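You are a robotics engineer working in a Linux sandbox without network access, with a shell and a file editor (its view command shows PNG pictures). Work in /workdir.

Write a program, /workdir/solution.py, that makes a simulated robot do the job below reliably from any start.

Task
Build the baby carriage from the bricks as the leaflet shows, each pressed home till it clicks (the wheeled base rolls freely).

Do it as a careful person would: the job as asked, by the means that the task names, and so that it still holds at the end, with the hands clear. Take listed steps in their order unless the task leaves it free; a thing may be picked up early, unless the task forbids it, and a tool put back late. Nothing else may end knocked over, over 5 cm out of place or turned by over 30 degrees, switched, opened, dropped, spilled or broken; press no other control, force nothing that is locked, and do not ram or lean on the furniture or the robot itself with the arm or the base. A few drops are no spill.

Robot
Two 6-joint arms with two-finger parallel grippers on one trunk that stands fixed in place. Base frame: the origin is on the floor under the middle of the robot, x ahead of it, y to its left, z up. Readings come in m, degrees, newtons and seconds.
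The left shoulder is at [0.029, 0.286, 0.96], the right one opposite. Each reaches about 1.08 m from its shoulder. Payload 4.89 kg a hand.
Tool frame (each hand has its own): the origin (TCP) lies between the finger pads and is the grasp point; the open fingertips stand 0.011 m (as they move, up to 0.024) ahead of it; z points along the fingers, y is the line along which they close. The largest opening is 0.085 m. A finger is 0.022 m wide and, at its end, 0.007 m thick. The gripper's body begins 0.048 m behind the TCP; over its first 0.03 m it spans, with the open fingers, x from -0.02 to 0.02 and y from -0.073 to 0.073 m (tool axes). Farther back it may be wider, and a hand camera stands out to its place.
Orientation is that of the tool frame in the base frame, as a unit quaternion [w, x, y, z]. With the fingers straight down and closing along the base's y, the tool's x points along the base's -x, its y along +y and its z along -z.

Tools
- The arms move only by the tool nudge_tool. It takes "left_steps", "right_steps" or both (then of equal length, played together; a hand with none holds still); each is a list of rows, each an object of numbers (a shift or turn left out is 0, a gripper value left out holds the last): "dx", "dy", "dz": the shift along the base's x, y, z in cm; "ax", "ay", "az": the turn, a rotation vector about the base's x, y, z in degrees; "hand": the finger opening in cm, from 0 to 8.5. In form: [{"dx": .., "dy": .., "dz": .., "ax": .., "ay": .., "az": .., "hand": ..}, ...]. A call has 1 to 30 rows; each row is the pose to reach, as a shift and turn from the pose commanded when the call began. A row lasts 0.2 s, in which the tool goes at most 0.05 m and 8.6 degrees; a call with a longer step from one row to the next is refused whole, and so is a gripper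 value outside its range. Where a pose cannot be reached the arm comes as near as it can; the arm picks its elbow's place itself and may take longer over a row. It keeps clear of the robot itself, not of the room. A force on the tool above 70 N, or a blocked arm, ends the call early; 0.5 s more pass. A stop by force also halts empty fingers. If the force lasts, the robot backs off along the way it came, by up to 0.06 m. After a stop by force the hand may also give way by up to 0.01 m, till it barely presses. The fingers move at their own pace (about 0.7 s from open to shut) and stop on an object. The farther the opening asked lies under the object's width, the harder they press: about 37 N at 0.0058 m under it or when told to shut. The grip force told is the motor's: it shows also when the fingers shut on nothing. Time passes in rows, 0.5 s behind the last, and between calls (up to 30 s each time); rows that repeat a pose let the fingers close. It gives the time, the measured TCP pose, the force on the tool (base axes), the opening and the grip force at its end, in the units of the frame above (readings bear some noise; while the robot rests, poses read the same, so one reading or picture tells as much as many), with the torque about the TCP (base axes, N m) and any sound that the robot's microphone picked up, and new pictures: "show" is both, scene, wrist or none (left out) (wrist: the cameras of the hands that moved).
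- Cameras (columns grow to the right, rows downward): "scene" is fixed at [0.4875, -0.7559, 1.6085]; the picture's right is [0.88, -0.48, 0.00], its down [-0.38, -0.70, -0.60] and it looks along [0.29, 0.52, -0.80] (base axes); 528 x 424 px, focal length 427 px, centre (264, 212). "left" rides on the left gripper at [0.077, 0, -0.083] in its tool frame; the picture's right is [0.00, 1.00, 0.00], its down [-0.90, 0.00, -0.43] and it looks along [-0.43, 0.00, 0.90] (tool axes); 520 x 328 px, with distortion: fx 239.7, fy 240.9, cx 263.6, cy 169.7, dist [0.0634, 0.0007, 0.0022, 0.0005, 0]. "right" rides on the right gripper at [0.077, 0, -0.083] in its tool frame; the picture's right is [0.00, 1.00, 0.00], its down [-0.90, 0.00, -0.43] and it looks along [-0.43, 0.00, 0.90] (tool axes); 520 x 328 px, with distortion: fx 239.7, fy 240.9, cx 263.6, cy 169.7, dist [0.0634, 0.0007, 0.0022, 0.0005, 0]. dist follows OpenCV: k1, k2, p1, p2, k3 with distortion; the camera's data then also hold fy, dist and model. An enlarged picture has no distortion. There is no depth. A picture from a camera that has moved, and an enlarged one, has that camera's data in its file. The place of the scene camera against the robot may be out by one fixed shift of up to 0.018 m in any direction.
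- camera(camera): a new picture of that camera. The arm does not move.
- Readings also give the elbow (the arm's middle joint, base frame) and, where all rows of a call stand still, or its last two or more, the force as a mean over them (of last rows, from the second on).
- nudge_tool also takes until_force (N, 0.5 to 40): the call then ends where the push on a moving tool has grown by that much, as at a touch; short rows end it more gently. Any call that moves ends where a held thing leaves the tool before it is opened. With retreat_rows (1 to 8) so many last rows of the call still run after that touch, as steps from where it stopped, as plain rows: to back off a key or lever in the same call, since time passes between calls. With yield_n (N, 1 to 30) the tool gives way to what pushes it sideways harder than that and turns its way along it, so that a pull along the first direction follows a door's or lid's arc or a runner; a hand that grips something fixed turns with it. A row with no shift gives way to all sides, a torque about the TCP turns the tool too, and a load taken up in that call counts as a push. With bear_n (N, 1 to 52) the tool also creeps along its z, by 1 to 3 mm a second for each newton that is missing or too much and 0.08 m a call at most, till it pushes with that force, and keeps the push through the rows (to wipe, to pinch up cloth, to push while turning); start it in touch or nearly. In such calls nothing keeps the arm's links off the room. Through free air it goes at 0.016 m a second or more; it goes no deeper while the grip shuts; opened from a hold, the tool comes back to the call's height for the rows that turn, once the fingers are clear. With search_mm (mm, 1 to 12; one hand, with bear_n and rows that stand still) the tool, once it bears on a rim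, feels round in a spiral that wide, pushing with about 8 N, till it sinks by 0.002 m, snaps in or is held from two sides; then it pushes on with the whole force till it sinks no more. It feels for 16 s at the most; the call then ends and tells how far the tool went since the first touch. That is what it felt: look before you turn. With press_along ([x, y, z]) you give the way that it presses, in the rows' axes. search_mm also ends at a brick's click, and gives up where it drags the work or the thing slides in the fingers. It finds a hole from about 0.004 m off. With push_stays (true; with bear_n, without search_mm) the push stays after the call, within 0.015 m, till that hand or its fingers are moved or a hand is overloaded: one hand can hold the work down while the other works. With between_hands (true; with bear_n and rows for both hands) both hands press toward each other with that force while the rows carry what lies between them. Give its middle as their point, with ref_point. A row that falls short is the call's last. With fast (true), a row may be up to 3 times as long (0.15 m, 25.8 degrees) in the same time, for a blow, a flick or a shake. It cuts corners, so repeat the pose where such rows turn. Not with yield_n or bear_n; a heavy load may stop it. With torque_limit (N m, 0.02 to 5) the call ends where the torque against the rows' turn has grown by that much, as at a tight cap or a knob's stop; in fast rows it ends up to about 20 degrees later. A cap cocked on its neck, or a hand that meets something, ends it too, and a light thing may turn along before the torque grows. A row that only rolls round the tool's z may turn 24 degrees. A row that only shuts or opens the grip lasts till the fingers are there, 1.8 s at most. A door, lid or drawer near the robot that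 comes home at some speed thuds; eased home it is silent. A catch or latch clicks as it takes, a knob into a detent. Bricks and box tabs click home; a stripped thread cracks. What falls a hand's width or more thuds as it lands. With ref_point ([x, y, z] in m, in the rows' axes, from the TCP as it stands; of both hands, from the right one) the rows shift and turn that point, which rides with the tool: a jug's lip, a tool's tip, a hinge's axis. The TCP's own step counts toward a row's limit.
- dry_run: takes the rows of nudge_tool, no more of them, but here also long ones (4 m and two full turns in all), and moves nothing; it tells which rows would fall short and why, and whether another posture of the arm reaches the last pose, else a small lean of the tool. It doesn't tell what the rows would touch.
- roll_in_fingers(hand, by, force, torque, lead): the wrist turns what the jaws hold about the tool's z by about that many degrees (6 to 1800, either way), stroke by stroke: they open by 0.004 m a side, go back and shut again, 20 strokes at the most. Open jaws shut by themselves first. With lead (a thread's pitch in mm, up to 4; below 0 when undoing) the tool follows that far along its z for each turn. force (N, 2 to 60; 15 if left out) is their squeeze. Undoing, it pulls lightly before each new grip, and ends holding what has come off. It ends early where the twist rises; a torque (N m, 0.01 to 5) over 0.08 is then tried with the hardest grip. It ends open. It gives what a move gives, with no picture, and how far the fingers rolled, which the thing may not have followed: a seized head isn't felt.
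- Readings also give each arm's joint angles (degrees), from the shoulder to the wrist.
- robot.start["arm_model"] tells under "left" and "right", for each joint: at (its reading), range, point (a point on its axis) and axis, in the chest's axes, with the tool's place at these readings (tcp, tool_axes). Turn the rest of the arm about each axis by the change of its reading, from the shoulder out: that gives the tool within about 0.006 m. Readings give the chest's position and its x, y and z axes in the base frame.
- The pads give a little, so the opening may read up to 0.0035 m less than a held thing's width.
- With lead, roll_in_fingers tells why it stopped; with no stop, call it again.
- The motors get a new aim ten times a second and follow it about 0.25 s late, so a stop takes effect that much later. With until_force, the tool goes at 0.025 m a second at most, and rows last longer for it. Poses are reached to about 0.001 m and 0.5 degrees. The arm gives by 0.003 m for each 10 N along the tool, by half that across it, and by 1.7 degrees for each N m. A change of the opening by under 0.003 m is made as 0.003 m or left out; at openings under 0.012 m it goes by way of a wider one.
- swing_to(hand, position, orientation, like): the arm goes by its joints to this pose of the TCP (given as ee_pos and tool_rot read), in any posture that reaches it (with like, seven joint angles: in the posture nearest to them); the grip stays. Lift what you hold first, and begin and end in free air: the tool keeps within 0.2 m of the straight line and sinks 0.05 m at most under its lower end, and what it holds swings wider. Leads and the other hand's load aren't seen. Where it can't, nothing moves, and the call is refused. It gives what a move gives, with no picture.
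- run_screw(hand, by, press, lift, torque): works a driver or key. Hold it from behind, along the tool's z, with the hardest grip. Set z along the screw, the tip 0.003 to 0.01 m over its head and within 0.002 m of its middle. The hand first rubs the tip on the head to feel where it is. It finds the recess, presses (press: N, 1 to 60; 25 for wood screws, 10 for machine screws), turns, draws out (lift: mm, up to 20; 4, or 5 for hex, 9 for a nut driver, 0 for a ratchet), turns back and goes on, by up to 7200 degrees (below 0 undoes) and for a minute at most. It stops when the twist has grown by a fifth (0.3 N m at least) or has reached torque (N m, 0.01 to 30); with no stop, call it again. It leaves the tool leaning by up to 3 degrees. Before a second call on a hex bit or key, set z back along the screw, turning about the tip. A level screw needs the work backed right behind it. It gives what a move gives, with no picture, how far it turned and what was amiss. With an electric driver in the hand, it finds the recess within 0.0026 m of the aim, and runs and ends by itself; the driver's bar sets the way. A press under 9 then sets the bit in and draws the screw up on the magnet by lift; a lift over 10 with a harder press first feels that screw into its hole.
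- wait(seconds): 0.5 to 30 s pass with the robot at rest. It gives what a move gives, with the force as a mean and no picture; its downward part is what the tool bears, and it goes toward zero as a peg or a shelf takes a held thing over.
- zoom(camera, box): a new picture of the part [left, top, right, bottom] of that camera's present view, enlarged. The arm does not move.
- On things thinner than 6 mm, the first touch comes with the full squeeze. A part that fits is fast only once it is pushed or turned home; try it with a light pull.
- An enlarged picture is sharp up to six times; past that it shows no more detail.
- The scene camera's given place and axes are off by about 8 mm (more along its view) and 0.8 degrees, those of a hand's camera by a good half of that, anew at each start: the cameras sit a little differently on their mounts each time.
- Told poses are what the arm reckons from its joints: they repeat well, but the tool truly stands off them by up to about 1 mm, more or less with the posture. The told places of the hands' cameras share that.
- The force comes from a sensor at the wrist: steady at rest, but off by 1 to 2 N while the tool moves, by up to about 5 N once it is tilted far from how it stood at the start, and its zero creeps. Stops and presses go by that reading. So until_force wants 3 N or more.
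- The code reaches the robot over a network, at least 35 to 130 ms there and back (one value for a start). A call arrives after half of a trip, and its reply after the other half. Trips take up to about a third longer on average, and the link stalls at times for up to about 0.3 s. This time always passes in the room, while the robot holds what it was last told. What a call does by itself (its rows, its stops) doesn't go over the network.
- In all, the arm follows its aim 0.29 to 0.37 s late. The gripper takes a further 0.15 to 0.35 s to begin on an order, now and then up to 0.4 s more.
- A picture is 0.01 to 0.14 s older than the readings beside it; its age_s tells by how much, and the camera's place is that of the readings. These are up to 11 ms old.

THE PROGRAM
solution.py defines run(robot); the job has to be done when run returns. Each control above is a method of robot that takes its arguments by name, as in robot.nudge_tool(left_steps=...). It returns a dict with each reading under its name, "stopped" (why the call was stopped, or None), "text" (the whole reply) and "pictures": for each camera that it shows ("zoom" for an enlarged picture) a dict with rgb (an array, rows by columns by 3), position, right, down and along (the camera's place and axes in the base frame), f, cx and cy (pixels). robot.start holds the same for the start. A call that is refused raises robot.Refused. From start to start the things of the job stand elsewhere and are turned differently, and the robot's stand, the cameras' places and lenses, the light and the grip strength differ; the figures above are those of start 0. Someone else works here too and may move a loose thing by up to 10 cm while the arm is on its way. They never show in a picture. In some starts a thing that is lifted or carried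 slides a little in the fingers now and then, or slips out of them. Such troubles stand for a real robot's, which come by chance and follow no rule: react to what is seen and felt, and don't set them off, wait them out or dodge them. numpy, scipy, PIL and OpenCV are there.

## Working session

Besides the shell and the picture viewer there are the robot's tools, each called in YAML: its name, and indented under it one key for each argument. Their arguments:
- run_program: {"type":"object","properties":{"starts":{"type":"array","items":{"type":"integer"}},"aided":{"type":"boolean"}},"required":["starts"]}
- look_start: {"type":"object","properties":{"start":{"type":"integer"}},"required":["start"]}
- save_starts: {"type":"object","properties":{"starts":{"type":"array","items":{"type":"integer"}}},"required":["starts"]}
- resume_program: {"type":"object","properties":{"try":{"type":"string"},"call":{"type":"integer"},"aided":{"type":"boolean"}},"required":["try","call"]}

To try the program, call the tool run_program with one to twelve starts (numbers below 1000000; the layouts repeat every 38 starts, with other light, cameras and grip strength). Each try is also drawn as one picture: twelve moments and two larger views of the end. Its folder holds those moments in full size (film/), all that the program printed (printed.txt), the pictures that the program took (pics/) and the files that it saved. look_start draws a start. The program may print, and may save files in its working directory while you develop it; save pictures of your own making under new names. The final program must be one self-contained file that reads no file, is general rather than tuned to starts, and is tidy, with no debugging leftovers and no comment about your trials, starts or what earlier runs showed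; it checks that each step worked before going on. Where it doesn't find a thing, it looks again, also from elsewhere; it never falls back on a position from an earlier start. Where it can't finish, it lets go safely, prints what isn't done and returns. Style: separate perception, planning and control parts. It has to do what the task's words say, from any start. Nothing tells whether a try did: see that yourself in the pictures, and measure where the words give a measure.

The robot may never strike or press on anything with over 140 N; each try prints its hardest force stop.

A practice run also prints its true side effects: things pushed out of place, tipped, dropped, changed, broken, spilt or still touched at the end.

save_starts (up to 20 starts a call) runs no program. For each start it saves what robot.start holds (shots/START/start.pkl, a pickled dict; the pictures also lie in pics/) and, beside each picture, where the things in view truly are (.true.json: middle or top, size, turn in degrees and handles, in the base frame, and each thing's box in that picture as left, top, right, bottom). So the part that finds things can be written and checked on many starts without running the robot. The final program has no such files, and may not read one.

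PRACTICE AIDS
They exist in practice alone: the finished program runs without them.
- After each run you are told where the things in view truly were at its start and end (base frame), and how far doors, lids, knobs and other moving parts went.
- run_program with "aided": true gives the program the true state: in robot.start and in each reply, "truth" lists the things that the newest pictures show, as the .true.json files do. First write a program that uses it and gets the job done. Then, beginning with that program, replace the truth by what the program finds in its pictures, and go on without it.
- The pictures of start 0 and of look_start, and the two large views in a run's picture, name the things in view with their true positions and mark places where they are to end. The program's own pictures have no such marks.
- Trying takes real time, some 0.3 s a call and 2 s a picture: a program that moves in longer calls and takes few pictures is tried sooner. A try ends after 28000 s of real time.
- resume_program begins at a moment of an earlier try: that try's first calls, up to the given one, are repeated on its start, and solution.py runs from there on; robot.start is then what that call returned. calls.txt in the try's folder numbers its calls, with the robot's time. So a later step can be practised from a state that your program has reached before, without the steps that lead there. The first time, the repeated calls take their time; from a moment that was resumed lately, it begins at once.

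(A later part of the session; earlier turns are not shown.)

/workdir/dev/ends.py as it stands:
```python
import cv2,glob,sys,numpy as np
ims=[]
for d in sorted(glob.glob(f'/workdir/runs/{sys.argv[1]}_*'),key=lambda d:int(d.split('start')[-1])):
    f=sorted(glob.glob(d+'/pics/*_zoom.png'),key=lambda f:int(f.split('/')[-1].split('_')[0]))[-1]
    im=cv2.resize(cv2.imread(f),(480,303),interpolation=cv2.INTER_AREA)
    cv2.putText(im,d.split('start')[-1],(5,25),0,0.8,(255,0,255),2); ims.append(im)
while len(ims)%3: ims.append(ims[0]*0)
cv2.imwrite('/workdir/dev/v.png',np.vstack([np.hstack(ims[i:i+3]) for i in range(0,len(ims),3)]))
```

run_program:
  starts: [151,152,153,154,155,156,157,158,159,160,161,162]

```text
start 151: the program ran to its end; ended at 899 s after 552 calls; force stops 0; side effects: none; picture: runs/043_start151/film.png
truly, at the start (base frame, m): grey wheeled base middle [0.714, -0.092, 0.758], turned -3.0 degrees; red two-by-two brick middle [0.622, -0.368, 0.752], turned -27.0 degrees; red two-by-two brick middle [0.764, 0.12, 0.752], turned 52.0 degrees; orange round brick middle [0.748, 0.299, 0.752], turned 175.0 degrees; white two-by-six building plate middle [0.923, -0.199, 0.745], turned -115.0 degrees; blue two-by-four brick middle [0.842, 0.113, 0.752], turned -125.0 degrees; blue two-by-four brick middle [0.676, -0.197, 0.752], turned 158.0 degrees; light blue two-by-two brick middle [0.745, 0.385, 0.752], turned -2.0 degrees; yellow two-by-four brick middle [0.648, 0.273, 0.752], turned -122.0 degrees; light blue two-by-two brick middle [0.744, -0.275, 0.752], turned -104.0 degrees; pink two-by-two building plate middle [0.765, 0.189, 0.745], turned -170.0 degrees; red two-by-two brick middle [0.879, 0.235, 0.752],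 turned -8.0 degrees; light green two-by-four brick middle [0.932, 0.006, 0.752], turned -38.0 degrees; red two-by-two brick middle [0.856, -0.3, 0.752], turned 70.0 degrees; light green two-by-three brick middle [0.777, 0.467, 0.752], turned -143.0 degrees; light green two-by-two sloped brick middle [0.678, -0.468, 0.752], turned -155.0 degrees
truly, at the end (base frame, m): grey wheeled base middle [0.718, -0.076, 0.758], turned -134.0 degrees; red two-by-two brick middle [0.707, -0.087, 0.784], turned -134.0 degrees; red two-by-two brick middle [0.697, -0.099, 0.848], turned -44.0 degrees; orange round brick middle [0.674, -0.122, 0.784], turned 46.0 degrees; white two-by-six building plate middle [0.73, -0.064, 0.797], turned -134.0 degrees; blue two-by-four brick middle [0.707, -0.087, 0.809], turned 46.0 degrees; blue two-by-four brick middle [0.752, -0.041, 0.809], turned -134.0 degrees; light blue two-by-two brick middle [0.696, -0.099, 0.829], turned -134.0 degrees; yellow two-by-four brick middle [0.73, -0.064, 0.829], turned -134.0 degrees; light blue two-by-two brick middle [0.763, -0.03, 0.829], turned -44.0 degrees; pink two-by-two building plate middle [0.719, -0.076, 0.842], turned 46.0 degrees; red two-by-two brick middle [0.686, -0.111, 0.867], turned -134.0 degrees; light green two-by-four brick middle [0.752, -0.041, 0.848], turned 46.0 degrees; red two-by-two brick middle [0.752, -0.041, 0.784], turned 136.0 degrees; light green two-by-three brick middle [0.735, -0.059, 0.867], turned -134.0 degrees; light green two-by-two sloped brick middle [0.763, -0.03, 0.867], turned 46.0 degrees
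moving the wheeled base
trouble: the orange round brick is not where it was
moving the blue 2x4 brick
moving the green 2x4 brick
moving the black 2x4 brick
the carriage is built

start 152: the program ran to its end; ended at 934 s after 587 calls; force stops 0; side effects: none; picture: runs/043_start152/film.png
truly, at the start (base frame, m): grey wheeled base middle [0.855, -0.144, 0.758], turned -145.0 degrees; red two-by-two brick middle [0.919, -0.408, 0.752], turned 99.0 degrees; red two-by-two brick middle [0.761, -0.513, 0.752], turned -14.0 degrees; orange round brick middle [0.791, 0.134, 0.752], turned 101.0 degrees; white two-by-six building plate middle [0.819, -0.313, 0.745], turned -156.0 degrees; blue two-by-four brick middle [0.906, 0.229, 0.752], turned -32.0 degrees; blue two-by-four brick middle [0.936, -0.293, 0.752], turned 47.0 degrees; light blue two-by-two brick middle [0.676, -0.108, 0.752], turned -153.0 degrees; yellow two-by-four brick middle [0.803, 0.015, 0.752], turned 74.0 degrees; light blue two-by-two brick middle [0.896, -0.517, 0.752], turned 69.0 degrees; pink two-by-two building plate middle [0.69, -0.02, 0.745], turned 178.0 degrees; red two-by-two brick middle [0.687, 0.043, 0.752], turned 93.0 degrees; light green two-by-four brick middle [0.695, 0.202, 0.752], turned 103.0 degrees; red two-by-two brick middle [0.686, -0.593, 0.752], turned 93.0 degrees; light green two-by-three brick middle [0.819, 0.2, 0.752], turned 154.0 degrees; light green two-by-two sloped brick middle [0.8, -0.621, 0.752], turned 7.0 degrees
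truly, at the end (base frame, m): grey wheeled base middle [0.758, -0.059, 0.758], turned -121.0 degrees; red two-by-two brick middle [0.734, -0.101, 0.867], turned -30.0 degrees; red two-by-two brick middle [0.75, -0.073, 0.784], turned -121.0 degrees; orange round brick middle [0.725, -0.114, 0.784], turned -31.0 degrees; white two-by-six building plate middle [0.766, -0.046, 0.797], turned -121.0 degrees; blue two-by-four brick middle [0.75, -0.073, 0.809], turned -121.0 degrees; blue two-by-four brick middle [0.783, -0.018, 0.809], turned 59.0 degrees; light blue two-by-two brick middle [0.742, -0.087, 0.828], turned 59.0 degrees; yellow two-by-four brick middle [0.766, -0.046, 0.829], turned -121.0 degrees; light blue two-by-two brick middle [0.791, -0.004, 0.829], turned 149.0 degrees; pink two-by-two building plate middle [0.758, -0.06, 0.841], turned 59.0 degrees; red two-by-two brick middle [0.782, -0.018, 0.784], turned 149.0 degrees; light green two-by-four brick middle [0.783, -0.018, 0.848], turned -121.0 degrees; red two-by-two brick middle [0.742, -0.087, 0.848], turned -31.0 degrees; light green two-by-three brick middle [0.771, -0.039, 0.867], turned -121.0 degrees; light green two-by-two sloped brick middle [0.791, -0.005, 0.867], turned 59.0 degrees
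moving the yellow 2x4 brick
trouble: something new lies on the building site
moving the light blue 2x2 brick
moving the wheeled base
moving the yellow 2x4 brick
moving the green 2x3 slope
the carriage is built

start 153: the program ran to its end; ended at 995 s after 683 calls; force stops 0; side effects: none; picture: runs/043_start153/film.png
truly, at the start (base frame, m): grey wheeled base middle [0.878, -0.209, 0.758], turned -96.0 degrees; red two-by-two brick middle [0.634, -0.283, 0.752], turned -68.0 degrees; red two-by-two brick middle [0.74, -0.318, 0.752], turned -2.0 degrees; orange round brick middle [0.791, 0.557, 0.752], turned -45.0 degrees; white two-by-six building plate middle [0.894, -0.063, 0.745], turned 132.0 degrees; blue two-by-four brick middle [0.885, 0.079, 0.752], turned -64.0 degrees; blue two-by-four brick middle [0.637, -0.072, 0.752], turned 162.0 degrees; light blue two-by-two brick middle [0.838, 0.268, 0.752], turned -41.0 degrees; yellow two-by-four brick middle [0.709, 0.08, 0.752], turned -6.0 degrees; light blue two-by-two brick middle [0.774, -0.463, 0.752], turned 9.0 degrees; pink two-by-two building plate middle [0.881, 0.179, 0.745], turned 167.0 degrees; red two-by-two brick middle [0.801, 0.034, 0.752], turned 105.0 degrees; light green two-by-four brick middle [1.017, 0.346, 0.752], turned 149.0 degrees; red two-by-two brick middle [0.73, -0.058, 0.752], turned 140.0 degrees; light green two-by-three brick middle [0.818, 0.197, 0.752], turned -28.0 degrees; light green two-by-two sloped brick middle [0.696, -0.498, 0.752], turned 169.0 degrees
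truly, at the end (base frame, m): grey wheeled base middle [0.74, -0.076, 0.758], turned -122.0 degrees; red two-by-two brick middle [0.723, -0.104, 0.848], turned 148.0 degrees; red two-by-two brick middle [0.731, -0.09, 0.784], turned -122.0 degrees; orange round brick middle [0.705, -0.13, 0.784], turned 148.0 degrees; white two-by-six building plate middle [0.748, -0.063, 0.797], turned -122.0 degrees; blue two-by-four brick middle [0.766, -0.036, 0.809], turned 58.0 degrees; blue two-by-four brick middle [0.731, -0.09, 0.809], turned 58.0 degrees; light blue two-by-two brick middle [0.774, -0.022, 0.829], turned 58.0 degrees; yellow two-by-four brick middle [0.749, -0.063, 0.829], turned 58.0 degrees; light blue two-by-two brick middle [0.723, -0.103, 0.829], turned -122.0 degrees; pink two-by-two building plate middle [0.74, -0.076, 0.841], turned 57.0 degrees; red two-by-two brick middle [0.715, -0.117, 0.867], turned 58.0 degrees; light green two-by-four brick middle [0.766, -0.036, 0.848], turned -122.0 degrees; red two-by-two brick middle [0.765, -0.036, 0.784], turned -122.0 degrees; light green two-by-three brick middle [0.753, -0.056, 0.867], turned 58.0 degrees; light green two-by-two sloped brick middle [0.774, -0.022, 0.867], turned 58.0 degrees
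moving the red 2x2 brick
moving the wheeled base
moving the red 2x2 brick
moving the green 2x4 brick
moving the green 2x2 slope
the carriage is built

start 154: the program ran to its end; ended at 786 s after 498 calls; force stops 0; side effects: none; picture: runs/043_start154/film.png
truly, at the start (base frame, m): grey wheeled base middle [0.815, -0.092, 0.758], turned 77.0 degrees; red two-by-two brick middle [0.653, -0.062, 0.752], turned -115.0 degrees; red two-by-two brick middle [0.936, -0.158, 0.752], turned 78.0 degrees; orange round brick middle [0.694, 0.053, 0.752], turned -144.0 degrees; white two-by-six building plate middle [0.934, -0.287, 0.745], turned 102.0 degrees; blue two-by-four brick middle [0.783, 0.285, 0.752], turned 57.0 degrees; blue two-by-four brick middle [0.72, -0.279, 0.752], turned 0.0 degrees; light blue two-by-two brick middle [0.79, 0.366, 0.752], turned -102.0 degrees; yellow two-by-four brick middle [0.956, -0.061, 0.752], turned -88.0 degrees; light blue two-by-two brick middle [0.707, -0.378, 0.752], turned -107.0 degrees; pink two-by-two building plate middle [0.709, 0.223, 0.745], turned -18.0 degrees; red two-by-two brick middle [0.782, 0.076, 0.752], turned -123.0 degrees; light green two-by-four brick middle [0.822, 0.433, 0.752], turned -43.0 degrees; red two-by-two brick middle [0.711, -0.21, 0.752], turned -176.0 degrees; light green two-by-three brick middle [0.844, 0.1, 0.752], turned -92.0 degrees; light green two-by-two sloped brick middle [0.646, -0.224, 0.752], turned -48.0 degrees
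truly, at the end (base frame, m): grey wheeled base middle [0.761, -0.058, 0.758], turned 59.0 degrees; red two-by-two brick middle [0.786, -0.017, 0.784], turned -31.0 degrees; red two-by-two brick middle [0.736, -0.099, 0.867], turned -31.0 degrees; orange round brick middle [0.728, -0.112, 0.784], turned 59.0 degrees; white two-by-six building plate middle [0.769, -0.044, 0.796], turned -121.0 degrees; blue two-by-four brick middle [0.786, -0.017, 0.809], turned 59.0 degrees; blue two-by-four brick middle [0.753, -0.072, 0.809], turned -121.0 degrees; light blue two-by-two brick middle [0.794, -0.003, 0.829], turned -31.0 degrees; yellow two-by-four brick middle [0.769, -0.044, 0.829], turned -121.0 degrees; light blue two-by-two brick middle [0.744, -0.085, 0.829], turned 149.0 degrees; pink two-by-two building plate middle [0.761, -0.058, 0.841], turned -121.0 degrees; red two-by-two brick middle [0.744, -0.085, 0.848], turned 149.0 degrees; light green two-by-four brick middle [0.786, -0.017, 0.848], turned 59.0 degrees; red two-by-two brick middle [0.753, -0.071, 0.784], turned 59.0 degrees; light green two-by-three brick middle [0.774, -0.037, 0.867], turned 59.0 degrees; light green two-by-two sloped brick middle [0.794, -0.003, 0.867], turned 59.0 degrees
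moving the wheeled base
moving the yellow 2x4 brick
the carriage is built

start 155: the program ran to its end; ended at 910 s after 601 calls; force stops 0; side effects: none; picture: runs/043_start155/film.png
truly, at the start (base frame, m): grey wheeled base middle [0.852, -0.13, 0.758], turned -91.0 degrees; red two-by-two brick middle [0.922, -0.262, 0.752], turned -147.0 degrees; red two-by-two brick middle [0.798, 0.002, 0.752], turned 12.0 degrees; orange round brick middle [0.778, 0.341, 0.752], turned -165.0 degrees; white two-by-six building plate middle [0.795, -0.361, 0.745], turned -45.0 degrees; blue two-by-four brick middle [0.916, 0.361, 0.752], turned 131.0 degrees; blue two-by-four brick middle [0.956, 0.038, 0.752], turned 88.0 degrees; light blue two-by-two brick middle [0.682, 0.412, 0.752], turned -166.0 degrees; yellow two-by-four brick middle [0.841, 0.202, 0.752], turned 137.0 degrees; light blue two-by-two brick middle [0.711, 0.007, 0.752], turned -86.0 degrees; pink two-by-two building plate middle [0.959, 0.189, 0.745], turned -66.0 degrees; red two-by-two brick middle [0.879, 0.493, 0.752], turned 102.0 degrees; light green two-by-four brick middle [0.648, 0.062, 0.752], turned -97.0 degrees; red two-by-two brick middle [0.758, -0.128, 0.752], turned 61.0 degrees; light green two-by-three brick middle [0.76, 0.25, 0.752], turned -164.0 degrees; light green two-by-two sloped brick middle [0.694, -0.363, 0.752], turned 38.0 degrees
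truly, at the end (base frame, m): grey wheeled base middle [0.759, -0.059, 0.758], turned -136.0 degrees; red two-by-two brick middle [0.725, -0.093, 0.867], turned 45.0 degrees; red two-by-two brick middle [0.794, -0.025, 0.784], turned 134.0 degrees; orange round brick middle [0.713, -0.104, 0.784], turned 44.0 degrees; white two-by-six building plate middle [0.771, -0.048, 0.797], turned 44.0 degrees; blue two-by-four brick middle [0.748, -0.07, 0.809], turned 44.0 degrees; blue two-by-four brick middle [0.794, -0.025, 0.809], turned 44.0 degrees; light blue two-by-two brick middle [0.737, -0.081, 0.829], turned 45.0 degrees; yellow two-by-four brick middle [0.771, -0.048, 0.829], turned -136.0 degrees; light blue two-by-two brick middle [0.805, -0.014, 0.829], turned 135.0 degrees; pink two-by-two building plate middle [0.759, -0.059, 0.841], turned 135.0 degrees; red two-by-two brick middle [0.748, -0.07, 0.784], turned -46.0 degrees; light green two-by-four brick middle [0.794, -0.025, 0.848], turned -136.0 degrees; red two-by-two brick middle [0.737, -0.082, 0.848], turned -45.0 degrees; light green two-by-three brick middle [0.777, -0.042, 0.867], turned -136.0 degrees; light green two-by-two sloped brick middle [0.805, -0.014, 0.867], turned 45.0 degrees
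moving the red 2x2 brick
moving the red 2x2 brick
moving the wheeled base
moving the light blue 2x2 brick
moving the blue 2x4 brick
moving the pink 2x2 plate
the carriage is built

start 156: the program ran to its end; ended at 886 s after 562 calls; force stops 0; side effects: none; picture: runs/043_start156/film.png
truly, at the start (base frame, m): grey wheeled base middle [0.841, -0.061, 0.758], turned -8.0 degrees; red two-by-two brick middle [0.656, -0.283, 0.752], turned -36.0 degrees; red two-by-two brick middle [0.973, -0.437, 0.752], turned 27.0 degrees; orange round brick middle [0.715, 0.153, 0.752], turned 24.0 degrees; white two-by-six building plate middle [0.748, -0.221, 0.745], turned -36.0 degrees; blue two-by-four brick middle [0.907, 0.221, 0.752], turned -89.0 degrees; blue two-by-four brick middle [0.764, -0.524, 0.752], turned 28.0 degrees; light blue two-by-two brick middle [0.676, -0.026, 0.752], turned -5.0 degrees; yellow two-by-four brick middle [0.759, 0.234, 0.752], turned -121.0 degrees; light blue two-by-two brick middle [0.908, -0.291, 0.752], turned 70.0 degrees; pink two-by-two building plate middle [0.835, 0.147, 0.745], turned 65.0 degrees; red two-by-two brick middle [0.895, 0.15, 0.752], turned -87.0 degrees; light green two-by-four brick middle [0.698, -0.097, 0.752], turned 140.0 degrees; red two-by-two brick middle [0.808, -0.418, 0.752], turned -162.0 degrees; light green two-by-three brick middle [0.973, 0.16, 0.752], turned 45.0 degrees; light green two-by-two sloped brick middle [0.991, -0.123, 0.752], turned 35.0 degrees
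truly, at the end (base frame, m): grey wheeled base middle [0.76, 0.004, 0.758], turned -73.0 degrees; red two-by-two brick middle [0.746, 0.05, 0.784], turned 107.0 degrees; red two-by-two brick middle [0.775, -0.042, 0.867], turned -73.0 degrees; orange round brick middle [0.778, -0.057, 0.784], turned -73.0 degrees; white two-by-six building plate middle [0.755, 0.019, 0.797], turned 107.0 degrees; blue two-by-four brick middle [0.746, 0.05, 0.809], turned 107.0 degrees; blue two-by-four brick middle [0.765, -0.011, 0.809], turned -73.0 degrees; light blue two-by-two brick middle [0.742, 0.065, 0.829], turned 107.0 degrees; yellow two-by-four brick middle [0.756, 0.019, 0.829], turned -73.0 degrees; light blue two-by-two brick middle [0.77, -0.027, 0.829], turned 17.0 degrees; pink two-by-two building plate middle [0.76, 0.004, 0.841], turned 17.0 degrees; red two-by-two brick middle [0.77, -0.027, 0.848], turned -163.0 degrees; light green two-by-four brick middle [0.746, 0.05, 0.848], turned -73.0 degrees; red two-by-two brick middle [0.765, -0.012, 0.784], turned 107.0 degrees; light green two-by-three brick middle [0.754, 0.027, 0.867], turned 107.0 degrees; light green two-by-two sloped brick middle [0.742, 0.065, 0.867], turned 107.0 degrees
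moving the wheeled base
looking for: light blue 2x2 brick
trouble: the red 2x2 brick slipped out of the fingers
moving the green 2x3 brick
moving the green 2x2 slope
the carriage is built

start 157: the program ran to its end; ended at 920 s after 557 calls; force stops 0; side effects: none; picture: runs/043_start157/film.png
truly, at the start (base frame, m): grey wheeled base middle [0.852, -0.22, 0.758], turned 93.0 degrees; red two-by-two brick middle [0.76, -0.215, 0.752], turned -30.0 degrees; red two-by-two brick middle [0.805, -0.543, 0.752], turned -179.0 degrees; orange round brick middle [0.703, -0.176, 0.752], turned -1.0 degrees; white two-by-six building plate middle [0.885, -0.439, 0.745], turned -106.0 degrees; blue two-by-four brick middle [0.913, -0.08, 0.752], turned 164.0 degrees; blue two-by-four brick middle [0.696, -0.292, 0.752], turned -5.0 degrees; light blue two-by-two brick middle [0.717, -0.051, 0.752], turned 50.0 degrees; yellow two-by-four brick middle [0.95, 0.119, 0.752], turned 37.0 degrees; light blue two-by-two brick middle [0.741, -0.701, 0.752], turned -83.0 degrees; pink two-by-two building plate middle [0.745, 0.195, 0.745], turned 159.0 degrees; red two-by-two brick middle [0.85, 0.03, 0.752], turned -138.0 degrees; light green two-by-four brick middle [0.717, 0.087, 0.752], turned -34.0 degrees; red two-by-two brick middle [0.779, -0.344, 0.752], turned 103.0 degrees; light green two-by-three brick middle [0.952, -0.276, 0.752], turned -123.0 degrees; light green two-by-two sloped brick middle [0.741, -0.416, 0.752], turned 142.0 degrees
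truly, at the end (base frame, m): grey wheeled base middle [0.76, -0.06, 0.758], turned 59.0 degrees; red two-by-two brick middle [0.744, -0.088, 0.848], turned -121.0 degrees; red two-by-two brick middle [0.785, -0.019, 0.784], turned -121.0 degrees; orange round brick middle [0.726, -0.115, 0.784], turned -121.0 degrees; white two-by-six building plate middle [0.768, -0.046, 0.797], turned -121.0 degrees; blue two-by-four brick middle [0.785, -0.019, 0.809], turned -121.0 degrees; blue two-by-four brick middle [0.752, -0.074, 0.809], turned -121.0 degrees; light blue two-by-two brick middle [0.744, -0.088, 0.829], turned -31.0 degrees; yellow two-by-four brick middle [0.768, -0.047, 0.829], turned 59.0 degrees; light blue two-by-two brick middle [0.793, -0.006, 0.829], turned -31.0 degrees; pink two-by-two building plate middle [0.76, -0.06, 0.842], turned 59.0 degrees; red two-by-two brick middle [0.736, -0.102, 0.867], turned -121.0 degrees; light green two-by-four brick middle [0.785, -0.019, 0.848], turned 59.0 degrees; red two-by-two brick middle [0.752, -0.074, 0.784], turned -31.0 degrees; light green two-by-three brick middle [0.773, -0.04, 0.867], turned -121.0 degrees; light green two-by-two sloped brick middle [0.793, -0.006, 0.867], turned 59.0 degrees
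moving the light blue 2x2 brick
moving the wheeled base
trouble: the wheeled base slipped out of the fingers
moving the wheeled base
moving the blue 2x4 brick
moving the yellow 2x4 brick
moving the red 2x2 brick
the carriage is built

start 158: the program ran to its end; ended at 922 s after 564 calls; force stops 0; side effects: none; picture: runs/043_start158/film.png
truly, at the start (base frame, m): grey wheeled base middle [0.909, -0.195, 0.758], turned 135.0 degrees; red two-by-two brick middle [0.796, -0.036, 0.752], turned -61.0 degrees; red two-by-two brick middle [0.718, -0.037, 0.752], turned -143.0 degrees; orange round brick middle [0.669, 0.043, 0.752], turned -169.0 degrees; white two-by-six building plate middle [0.737, -0.181, 0.745], turned 56.0 degrees; blue two-by-four brick middle [0.966, 0.327, 0.752], turned 91.0 degrees; blue two-by-four brick middle [0.883, -0.034, 0.752], turned 4.0 degrees; light blue two-by-two brick middle [0.877, 0.297, 0.752], turned 157.0 degrees; yellow two-by-four brick middle [0.731, 0.037, 0.752], turned -106.0 degrees; light blue two-by-two brick middle [0.768, -0.317, 0.752], turned 82.0 degrees; pink two-by-two building plate middle [0.795, 0.141, 0.745], turned -60.0 degrees; red two-by-two brick middle [0.71, 0.337, 0.752], turned -84.0 degrees; light green two-by-four brick middle [0.802, 0.34, 0.752], turned -25.0 degrees; red two-by-two brick middle [0.901, -0.358, 0.752], turned -152.0 degrees; light green two-by-three brick middle [0.721, 0.173, 0.752], turned 147.0 degrees; light green two-by-two sloped brick middle [0.712, -0.354, 0.752], turned 175.0 degrees
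truly, at the end (base frame, m): grey wheeled base middle [0.739, 0.081, 0.758], turned 121.0 degrees; red two-by-two brick middle [0.764, 0.04, 0.867], turned 121.0 degrees; red two-by-two brick middle [0.714, 0.122, 0.784], turned -59.0 degrees; orange round brick middle [0.772, 0.026, 0.784], turned 121.0 degrees; white two-by-six building plate middle [0.731, 0.095, 0.796], turned 121.0 degrees; blue two-by-four brick middle [0.714, 0.122, 0.809], turned 121.0 degrees; blue two-by-four brick middle [0.747, 0.067, 0.809], turned -59.0 degrees; light blue two-by-two brick middle [0.706, 0.136, 0.829], turned -59.0 degrees; yellow two-by-four brick middle [0.731, 0.095, 0.829], turned -59.0 degrees; light blue two-by-two brick middle [0.755, 0.053, 0.828], turned 31.0 degrees; pink two-by-two building plate middle [0.739, 0.081, 0.841], turned -149.0 degrees; red two-by-two brick middle [0.747, 0.067, 0.784], turned -149.0 degrees; light green two-by-four brick middle [0.714, 0.122, 0.848], turned 121.0 degrees; red two-by-two brick middle [0.755, 0.053, 0.848], turned 121.0 degrees; light green two-by-three brick middle [0.727, 0.102, 0.867], turned 121.0 degrees; light green two-by-two sloped brick middle [0.706, 0.136, 0.867], turned 121.0 degrees
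moving the yellow 2x4 brick
moving the green 2x3 brick
moving the wheeled base
moving the green 2x2 slope
moving the black 2x4 brick
the carriage is built

start 159: the program ran to its end; ended at 889 s after 561 calls; force stops 0; side effects: none; picture: runs/043_start159/film.png
truly, at the start (base frame, m): grey wheeled base middle [0.766, 0.043, 0.758], turned 88.0 degrees; red two-by-two brick middle [0.747, -0.413, 0.752], turned 52.0 degrees; red two-by-two brick middle [0.794, -0.192, 0.752], turned 22.0 degrees; orange round brick middle [0.819, 0.224, 0.752], turned 150.0 degrees; white two-by-six building plate middle [0.768, -0.102, 0.745], turned 25.0 degrees; blue two-by-four brick middle [1.009, 0.26, 0.752], turned -160.0 degrees; blue two-by-four brick middle [0.655, -0.194, 0.752], turned 176.0 degrees; light blue two-by-two brick middle [0.635, 0.306, 0.752], turned -139.0 degrees; yellow two-by-four brick middle [0.895, 0.145, 0.752], turned 168.0 degrees; light blue two-by-two brick middle [0.905, -0.455, 0.752], turned 68.0 degrees; pink two-by-two building plate middle [0.642, 0.158, 0.745], turned -161.0 degrees; red two-by-two brick middle [0.755, 0.3, 0.752], turned -83.0 degrees; light green two-by-four brick middle [0.955, 0.351, 0.752], turned -175.0 degrees; red two-by-two brick middle [0.637, -0.252, 0.752], turned 39.0 degrees; light green two-by-three brick middle [0.918, 0.015, 0.752], turned 102.0 degrees; light green two-by-two sloped brick middle [0.873, -0.188, 0.752], turned 1.0 degrees
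truly, at the end (base frame, m): grey wheeled base middle [0.763, 0.041, 0.758], turned 137.0 degrees; red two-by-two brick middle [0.787, 0.019, 0.848], turned 47.0 degrees; red two-by-two brick middle [0.728, 0.074, 0.784], turned 137.0 degrees; orange round brick middle [0.81, -0.002, 0.784], turned 137.0 degrees; white two-by-six building plate middle [0.751, 0.052, 0.796], turned 137.0 degrees; blue two-by-four brick middle [0.728, 0.074, 0.809], turned -43.0 degrees; blue two-by-four brick middle [0.775, 0.03, 0.809], turned 137.0 degrees; light blue two-by-two brick middle [0.787, 0.019, 0.829], turned 137.0 degrees; yellow two-by-four brick middle [0.751, 0.052, 0.829], turned -43.0 degrees; light blue two-by-two brick middle [0.716, 0.085, 0.829], turned -133.0 degrees; pink two-by-two building plate middle [0.763, 0.041, 0.841], turned 137.0 degrees; red two-by-two brick middle [0.775, 0.03, 0.784], turned -133.0 degrees; light green two-by-four brick middle [0.728, 0.074, 0.848], turned -43.0 degrees; red two-by-two brick middle [0.798, 0.009, 0.867], turned -43.0 degrees; light green two-by-three brick middle [0.745, 0.057, 0.867], turned 137.0 degrees; light green two-by-two sloped brick middle [0.716, 0.085, 0.867], turned 137.0 degrees
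moving the wheeled base
moving the green 2x3 brick
moving the blue 2x4 brick
the carriage is built

start 160: the program ran to its end; ended at 916 s after 542 calls; force stops 0; side effects: none; picture: runs/043_start160/film.png
truly, at the start (base frame, m): grey wheeled base middle [0.865, -0.086, 0.758], turned -162.0 degrees; red two-by-two brick middle [0.703, -0.229, 0.752], turned 29.0 degrees; red two-by-two brick middle [0.912, -0.303, 0.752], turned 156.0 degrees; orange round brick middle [0.834, 0.3, 0.752], turned 56.0 degrees; white two-by-six building plate middle [0.781, -0.458, 0.745], turned 10.0 degrees; blue two-by-four brick middle [0.938, 0.276, 0.752], turned 53.0 degrees; blue two-by-four brick middle [0.775, -0.26, 0.752], turned 139.0 degrees; light blue two-by-two brick middle [0.736, 0.323, 0.752], turned -119.0 degrees; yellow two-by-four brick middle [0.917, 0.117, 0.752], turned -23.0 degrees; light blue two-by-two brick middle [0.854, -0.281, 0.752], turned -148.0 degrees; pink two-by-two building plate middle [0.718, 0.003, 0.745], turned 110.0 degrees; red two-by-two brick middle [0.884, 0.033, 0.752], turned 23.0 degrees; light green two-by-four brick middle [0.714, 0.468, 0.752], turned 51.0 degrees; red two-by-two brick middle [0.736, -0.112, 0.752], turned 72.0 degrees; light green two-by-three brick middle [0.79, 0.025, 0.752], turned -14.0 degrees; light green two-by-two sloped brick middle [0.672, -0.123, 0.752], turned -74.0 degrees
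truly, at the end (base frame, m): grey wheeled base middle [0.763, -0.003, 0.758], turned -104.0 degrees; red two-by-two brick middle [0.759, -0.019, 0.784], turned -104.0 degrees; red two-by-two brick middle [0.756, -0.034, 0.848], turned 76.0 degrees; orange round brick middle [0.747, -0.065, 0.784], turned -14.0 degrees; white two-by-six building plate middle [0.767, 0.012, 0.797], turned 76.0 degrees; blue two-by-four brick middle [0.775, 0.043, 0.809], turned 76.0 degrees; blue two-by-four brick middle [0.759, -0.019, 0.809], turned 76.0 degrees; light blue two-by-two brick middle [0.779, 0.059, 0.829], turned -14.0 degrees; yellow two-by-four brick middle [0.767, 0.012, 0.829], turned 76.0 degrees; light blue two-by-two brick middle [0.755, -0.034, 0.828], turned 76.0 degrees; pink two-by-two building plate middle [0.763, -0.003, 0.841], turned 76.0 degrees; red two-by-two brick middle [0.752, -0.05, 0.867], turned -14.0 degrees; light green two-by-four brick middle [0.775, 0.043, 0.848], turned 76.0 degrees; red two-by-two brick middle [0.775, 0.043, 0.784], turned 76.0 degrees; light green two-by-three brick middle [0.77, 0.02, 0.867], turned 76.0 degrees; light green two-by-two sloped brick middle [0.779, 0.059, 0.867], turned 76.0 degrees
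moving the pink 2x2 plate
moving the green 2x3 brick
trouble: the fingers did not close on the green 2x3 brick
moving the green 2x3 brick
moving the wheeled base
moving the black 2x4 brick
the carriage is built

start 161: the program ran to its end; ended at 983 s after 641 calls; force stops 0; side effects: none; picture: runs/043_start161/film.png
truly, at the start (base frame, m): grey wheeled base middle [0.843, -0.002, 0.758], turned -99.0 degrees; red two-by-two brick middle [0.726, -0.061, 0.752], turned -47.0 degrees; red two-by-two brick middle [0.621, -0.319, 0.752], turned -82.0 degrees; orange round brick middle [0.812, 0.372, 0.752], turned 40.0 degrees; white two-by-six building plate middle [0.745, -0.403, 0.745], turned -162.0 degrees; blue two-by-four brick middle [0.982, 0.443, 0.752], turned 145.0 degrees; blue two-by-four brick middle [0.729, 0.048, 0.752], turned 172.0 degrees; light blue two-by-two brick middle [0.894, 0.219, 0.752], turned -154.0 degrees; yellow two-by-four brick middle [0.678, 0.379, 0.752], turned -176.0 degrees; light blue two-by-two brick middle [0.732, -0.229, 0.752], turned 98.0 degrees; pink two-by-two building plate middle [0.786, 0.124, 0.745], turned 164.0 degrees; red two-by-two brick middle [0.813, 0.247, 0.752], turned -33.0 degrees; light green two-by-four brick middle [0.991, 0.302, 0.752], turned -167.0 degrees; red two-by-two brick middle [0.901, -0.149, 0.752], turned -156.0 degrees; light green two-by-three brick middle [0.637, 0.009, 0.752], turned 79.0 degrees; light green two-by-two sloped brick middle [0.865, -0.308, 0.752], turned -102.0 degrees
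truly, at the end (base frame, m): grey wheeled base middle [0.771, 0.012, 0.758], turned -45.0 degrees; red two-by-two brick middle [0.737, 0.046, 0.784], turned 135.0 degrees; red two-by-two brick middle [0.782, 0.001, 0.784], turned -135.0 degrees; orange round brick middle [0.816, -0.033, 0.784], turned -45.0 degrees; white two-by-six building plate middle [0.76, 0.024, 0.797], turned -45.0 degrees; blue two-by-four brick middle [0.737, 0.046, 0.809], turned -45.0 degrees; blue two-by-four brick middle [0.782, 0.001, 0.809], turned 135.0 degrees; light blue two-by-two brick middle [0.726, 0.058, 0.829], turned -45.0 degrees; yellow two-by-four brick middle [0.76, 0.024, 0.829], turned -45.0 degrees; light blue two-by-two brick middle [0.794, -0.01, 0.828], turned 45.0 degrees; pink two-by-two building plate middle [0.771, 0.013, 0.841], turned 45.0 degrees; red two-by-two brick middle [0.794, -0.01, 0.848], turned -45.0 degrees; light green two-by-four brick middle [0.737, 0.047, 0.848], turned -45.0 degrees; red two-by-two brick middle [0.805, -0.021, 0.867], turned 135.0 degrees; light green two-by-three brick middle [0.754, 0.03, 0.867], turned 135.0 degrees; light green two-by-two sloped brick middle [0.726, 0.058, 0.867], turned 135.0 degrees
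moving the blue 2x4 brick
moving the wheeled base
moving the blue 2x4 brick
moving the green 2x4 brick
the carriage is built

start 162: the program ran to its end; ended at 973 s after 608 calls; force stops 0; side effects: none; picture: runs/043_start162/film.png
truly, at the start (base frame, m): grey wheeled base middle [0.936, 0.0, 0.758], turned 78.0 degrees; red two-by-two brick middle [0.873, -0.452, 0.752], turned 91.0 degrees; red two-by-two brick middle [0.757, 0.002, 0.752], turned 16.0 degrees; orange round brick middle [0.802, 0.31, 0.752], turned 109.0 degrees; white two-by-six building plate middle [0.794, -0.079, 0.745], turned -136.0 degrees; blue two-by-four brick middle [0.682, 0.138, 0.752], turned 17.0 degrees; blue two-by-four brick middle [0.732, -0.382, 0.752], turned -125.0 degrees; light blue two-by-two brick middle [0.823, 0.064, 0.752], turned 85.0 degrees; yellow two-by-four brick middle [0.879, 0.132, 0.752], turned 169.0 degrees; light blue two-by-two brick middle [0.847, -0.365, 0.752], turned 123.0 degrees; pink two-by-two building plate middle [0.692, 0.337, 0.745], turned 37.0 degrees; red two-by-two brick middle [0.82, 0.209, 0.752], turned 36.0 degrees; light green two-by-four brick middle [0.7, 0.254, 0.752], turned 139.0 degrees; red two-by-two brick middle [0.677, -0.103, 0.752], turned -20.0 degrees; light green two-by-three brick middle [0.979, 0.33, 0.752], turned -171.0 degrees; light green two-by-two sloped brick middle [0.943, -0.196, 0.752], turned 12.0 degrees
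truly, at the end (base frame, m): grey wheeled base middle [0.755, 0.021, 0.758], turned 106.0 degrees; red two-by-two brick middle [0.741, 0.067, 0.784], turned -164.0 degrees; red two-by-two brick middle [0.764, -0.01, 0.848], turned -74.0 degrees; orange round brick middle [0.773, -0.04, 0.784], turned 16.0 degrees; white two-by-six building plate middle [0.75, 0.036, 0.797], turned 106.0 degrees; blue two-by-four brick middle [0.741, 0.067, 0.809], turned 106.0 degrees; blue two-by-four brick middle [0.759, 0.006, 0.809], turned 106.0 degrees; light blue two-by-two brick middle [0.737, 0.083, 0.829], turned -164.0 degrees; yellow two-by-four brick middle [0.75, 0.037, 0.829], turned -74.0 degrees; light blue two-by-two brick middle [0.764, -0.01, 0.829], turned 16.0 degrees; pink two-by-two building plate middle [0.755, 0.021, 0.841], turned -74.0 degrees; red two-by-two brick middle [0.769, -0.025, 0.867], turned -74.0 degrees; light green two-by-four brick middle [0.741, 0.067, 0.848], turned -74.0 degrees; red two-by-two brick middle [0.759, 0.006, 0.784], turned -74.0 degrees; light green two-by-three brick middle [0.748, 0.044, 0.867], turned -74.0 degrees; light green two-by-two sloped brick middle [0.737, 0.083, 0.867], turned 106.0 degrees
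moving the red 2x2 brick
moving the white 2x6 plate
trouble: the white 2x6 plate slipped out of the fingers
moving the wheeled base
moving the green 2x3 slope
trouble: the blue 2x4 brick slipped out of the fingers
moving the blue 2x4 brick
moving the green 2x3 brick
the carriage is built
```

```bash
cd /workdir && python3 dev/ends.py 043 && cp dev/v.png dev/v_hand.png && ls runs/043_start151/film && python3 - <<'EOF'
import cv2,glob,numpy as np
ims=[]
for d in sorted(glob.glob('/workdir/runs/043_*')):
    im=cv2.imread(d+'/film.png')[600:,70:570]
    im=cv2.resize(im,(400,320),interpolation=cv2.INTER_AREA); cv2.putText(im,d[-3:],(5,25),0,0.8,(255,0,255),2); ims.append(im)
cv2.imwrite('/workdir/dev/v.png',np.vstack([np.hstack(ims[i:i+4]) for i in range(0,12,4)]))
EOF
```

```text
00_0s.png
01_31s.png
02_69s.png
03_116s.png
04_166s.png
05_213s.png
06_295s.png
07_369s.png
08_507s.png
09_628s.png
10_819s.png
11_899s.png
```

View /workdir/dev/v_hand.png

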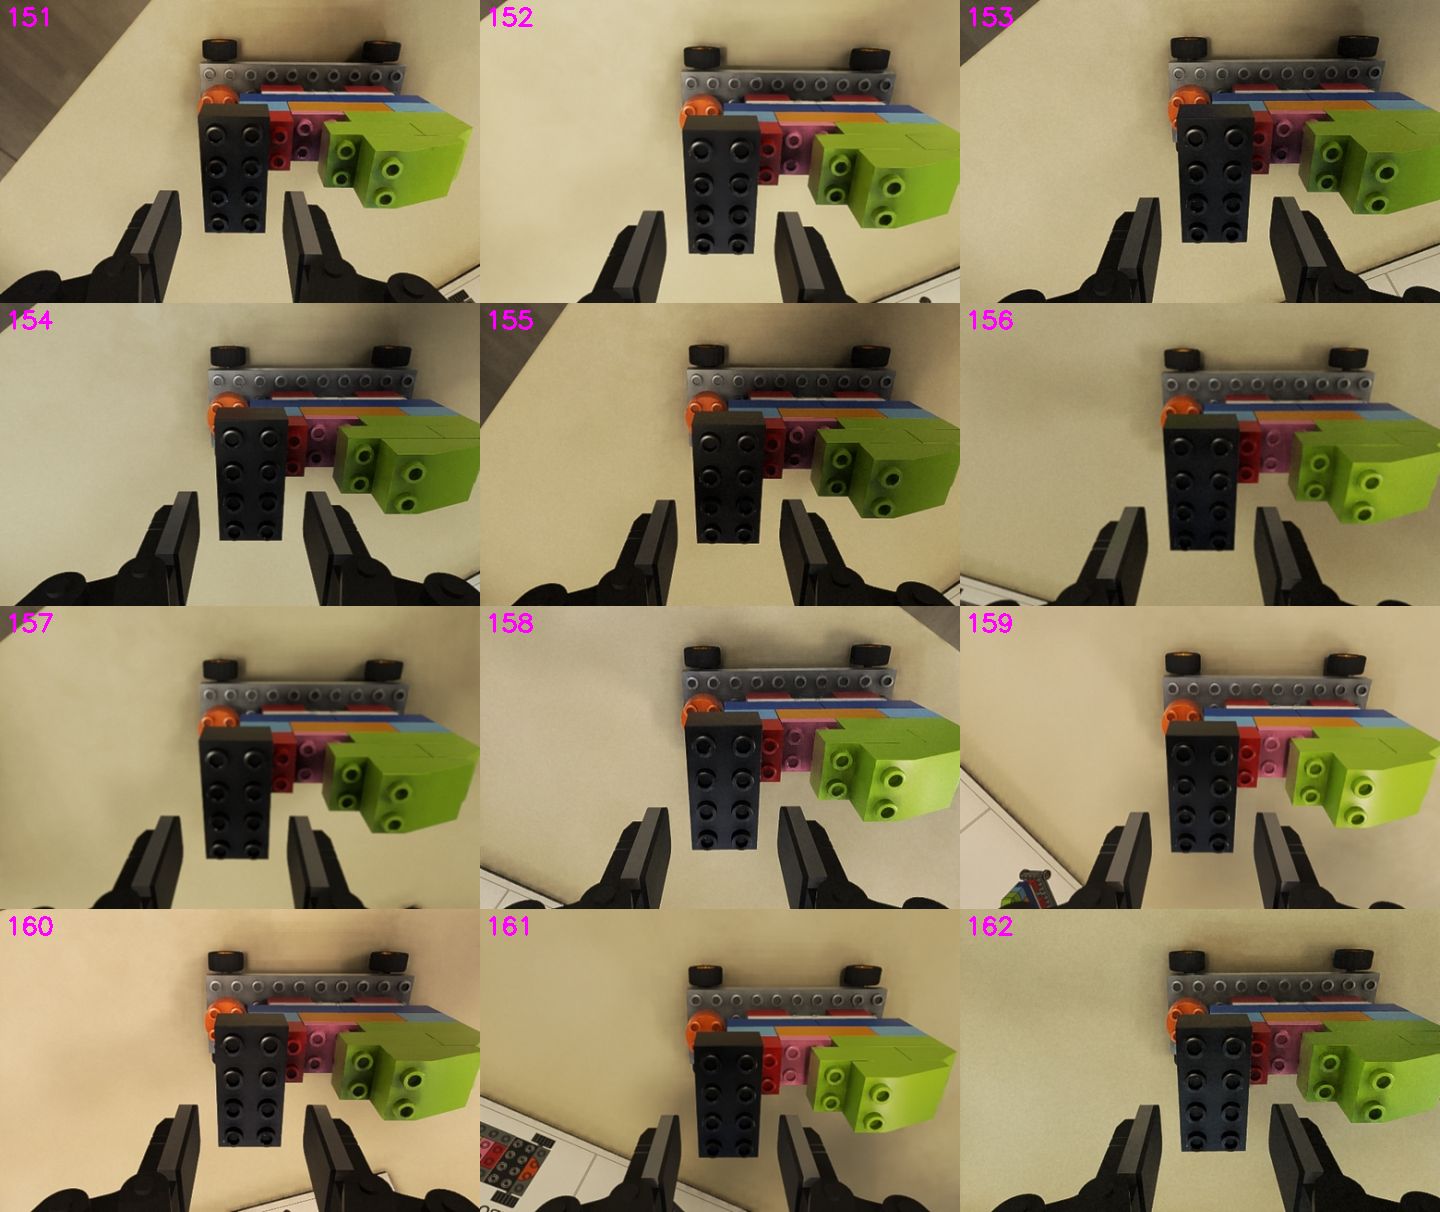

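```bash
cd /workdir && python3 - <<'EOF'
import cv2,glob,numpy as np
ims=[]
for d in sorted(glob.glob('/workdir/runs/043_*')):
    im=cv2.imread(sorted(glob.glob(d+'/film/11_*'))[0])
    im=cv2.resize(im,(400,320),interpolation=cv2.INTER_AREA); cv2.putText(im,d[-3:],(5,25),0,0.8,(255,0,255),2); ims.append(im)
cv2.imwrite('/workdir/dev/v.png',np.vstack([np.hstack(ims[i:i+4]) for i in range(0,12,4)]))
EOF
grep -n "LEAFLET_STEPS = " -B22 -A22 src/b_model.py; ls dev/*.png *.png 2>/dev/null | head -30
```

```text
167-    step: int
168-    kind: Kind
169-    column: float
170-    bricks_below: int
171-    plates_below: int
172-    yaw: float = 0.0
173-
174-    @property
175-    def inward(self):
176-        """How far toward the carriage's middle the part is pressed, so that the push falls on its support."""
177-        return 4 * MM if abs(self.column - 5) > 2.2 else 0.0
178-
179-    def abuts(self, other):
180-        level = (self.bricks_below, self.plates_below) == (other.bricks_below, other.plates_below)
181-        return level and abs(self.column - other.column) * PITCH < (self.kind.length + other.kind.length) / 2 + 2 * MM
182-
183-    @property
184-    def pose(self):
185-        height = DECK_HEIGHT + self.bricks_below * BRICK_HEIGHT + self.plates_below * PLATE_HEIGHT
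186-        return level_pose((self.column - 5) * PITCH, 0, height, self.yaw)
187-
188-
189:LEAFLET_STEPS = (
190-    Slot(2, ORANGE, 1, 0, 0), Slot(2, RED, 4, 0, 0), Slot(2, RED, 8, 0, 0),
191-    Slot(3, WHITE, 6, 1, 0),
192-    Slot(4, BLUE, 4, 1, 1), Slot(4, BLUE, 8, 1, 1),
193-    Slot(5, YELLOW, 6, 2, 1), Slot(5, SKY, 3, 2, 1), Slot(5, SKY, 9, 2, 1),
194-    Slot(6, PINK, 5, 3, 1), Slot(6, RED, 3, 3, 1), Slot(6, GREEN_4, 8, 3, 1),
195-    Slot(7, GREEN_3, 6.5, 4, 1), Slot(7, SLOPE_2, 9, 4, 1), Slot(7, RED, 2, 4, 1),
196-    Slot(8, SLOPE_3, 7.5, 5, 1), Slot(8, BLACK, 2, 5, 1, yaw=90),
197-)
198-
199-
200-def studs_under(slot):
201-    """How many studs go into the part of this slot."""
202-    feet = np.vstack([BASE.studs] + [transform(other.pose, other.kind.studs) for other in LEAFLET_STEPS])
203-    local = np.abs(transform(inverse(slot.pose), feet))
204-    return int((local < (slot.kind.length / 2, slot.kind.width / 2, 1 * MM)).all(1).sum())
205-
206-
207-@functools.cache
208-def carriage_wireframe(slots):
209-    """The base with the parts of these slots on it, without the studs that they cover."""
210-    members = [(BASE, np.eye(4))] + [(slot.kind, slot.pose) for slot in slots]
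211-    bodies = [kind.body.moved(pose) for kind, pose in members]
dev/leaf.png
dev/v.png
dev/v0.png
dev/v2.png
dev/v6.png
dev/v_hand.png
```

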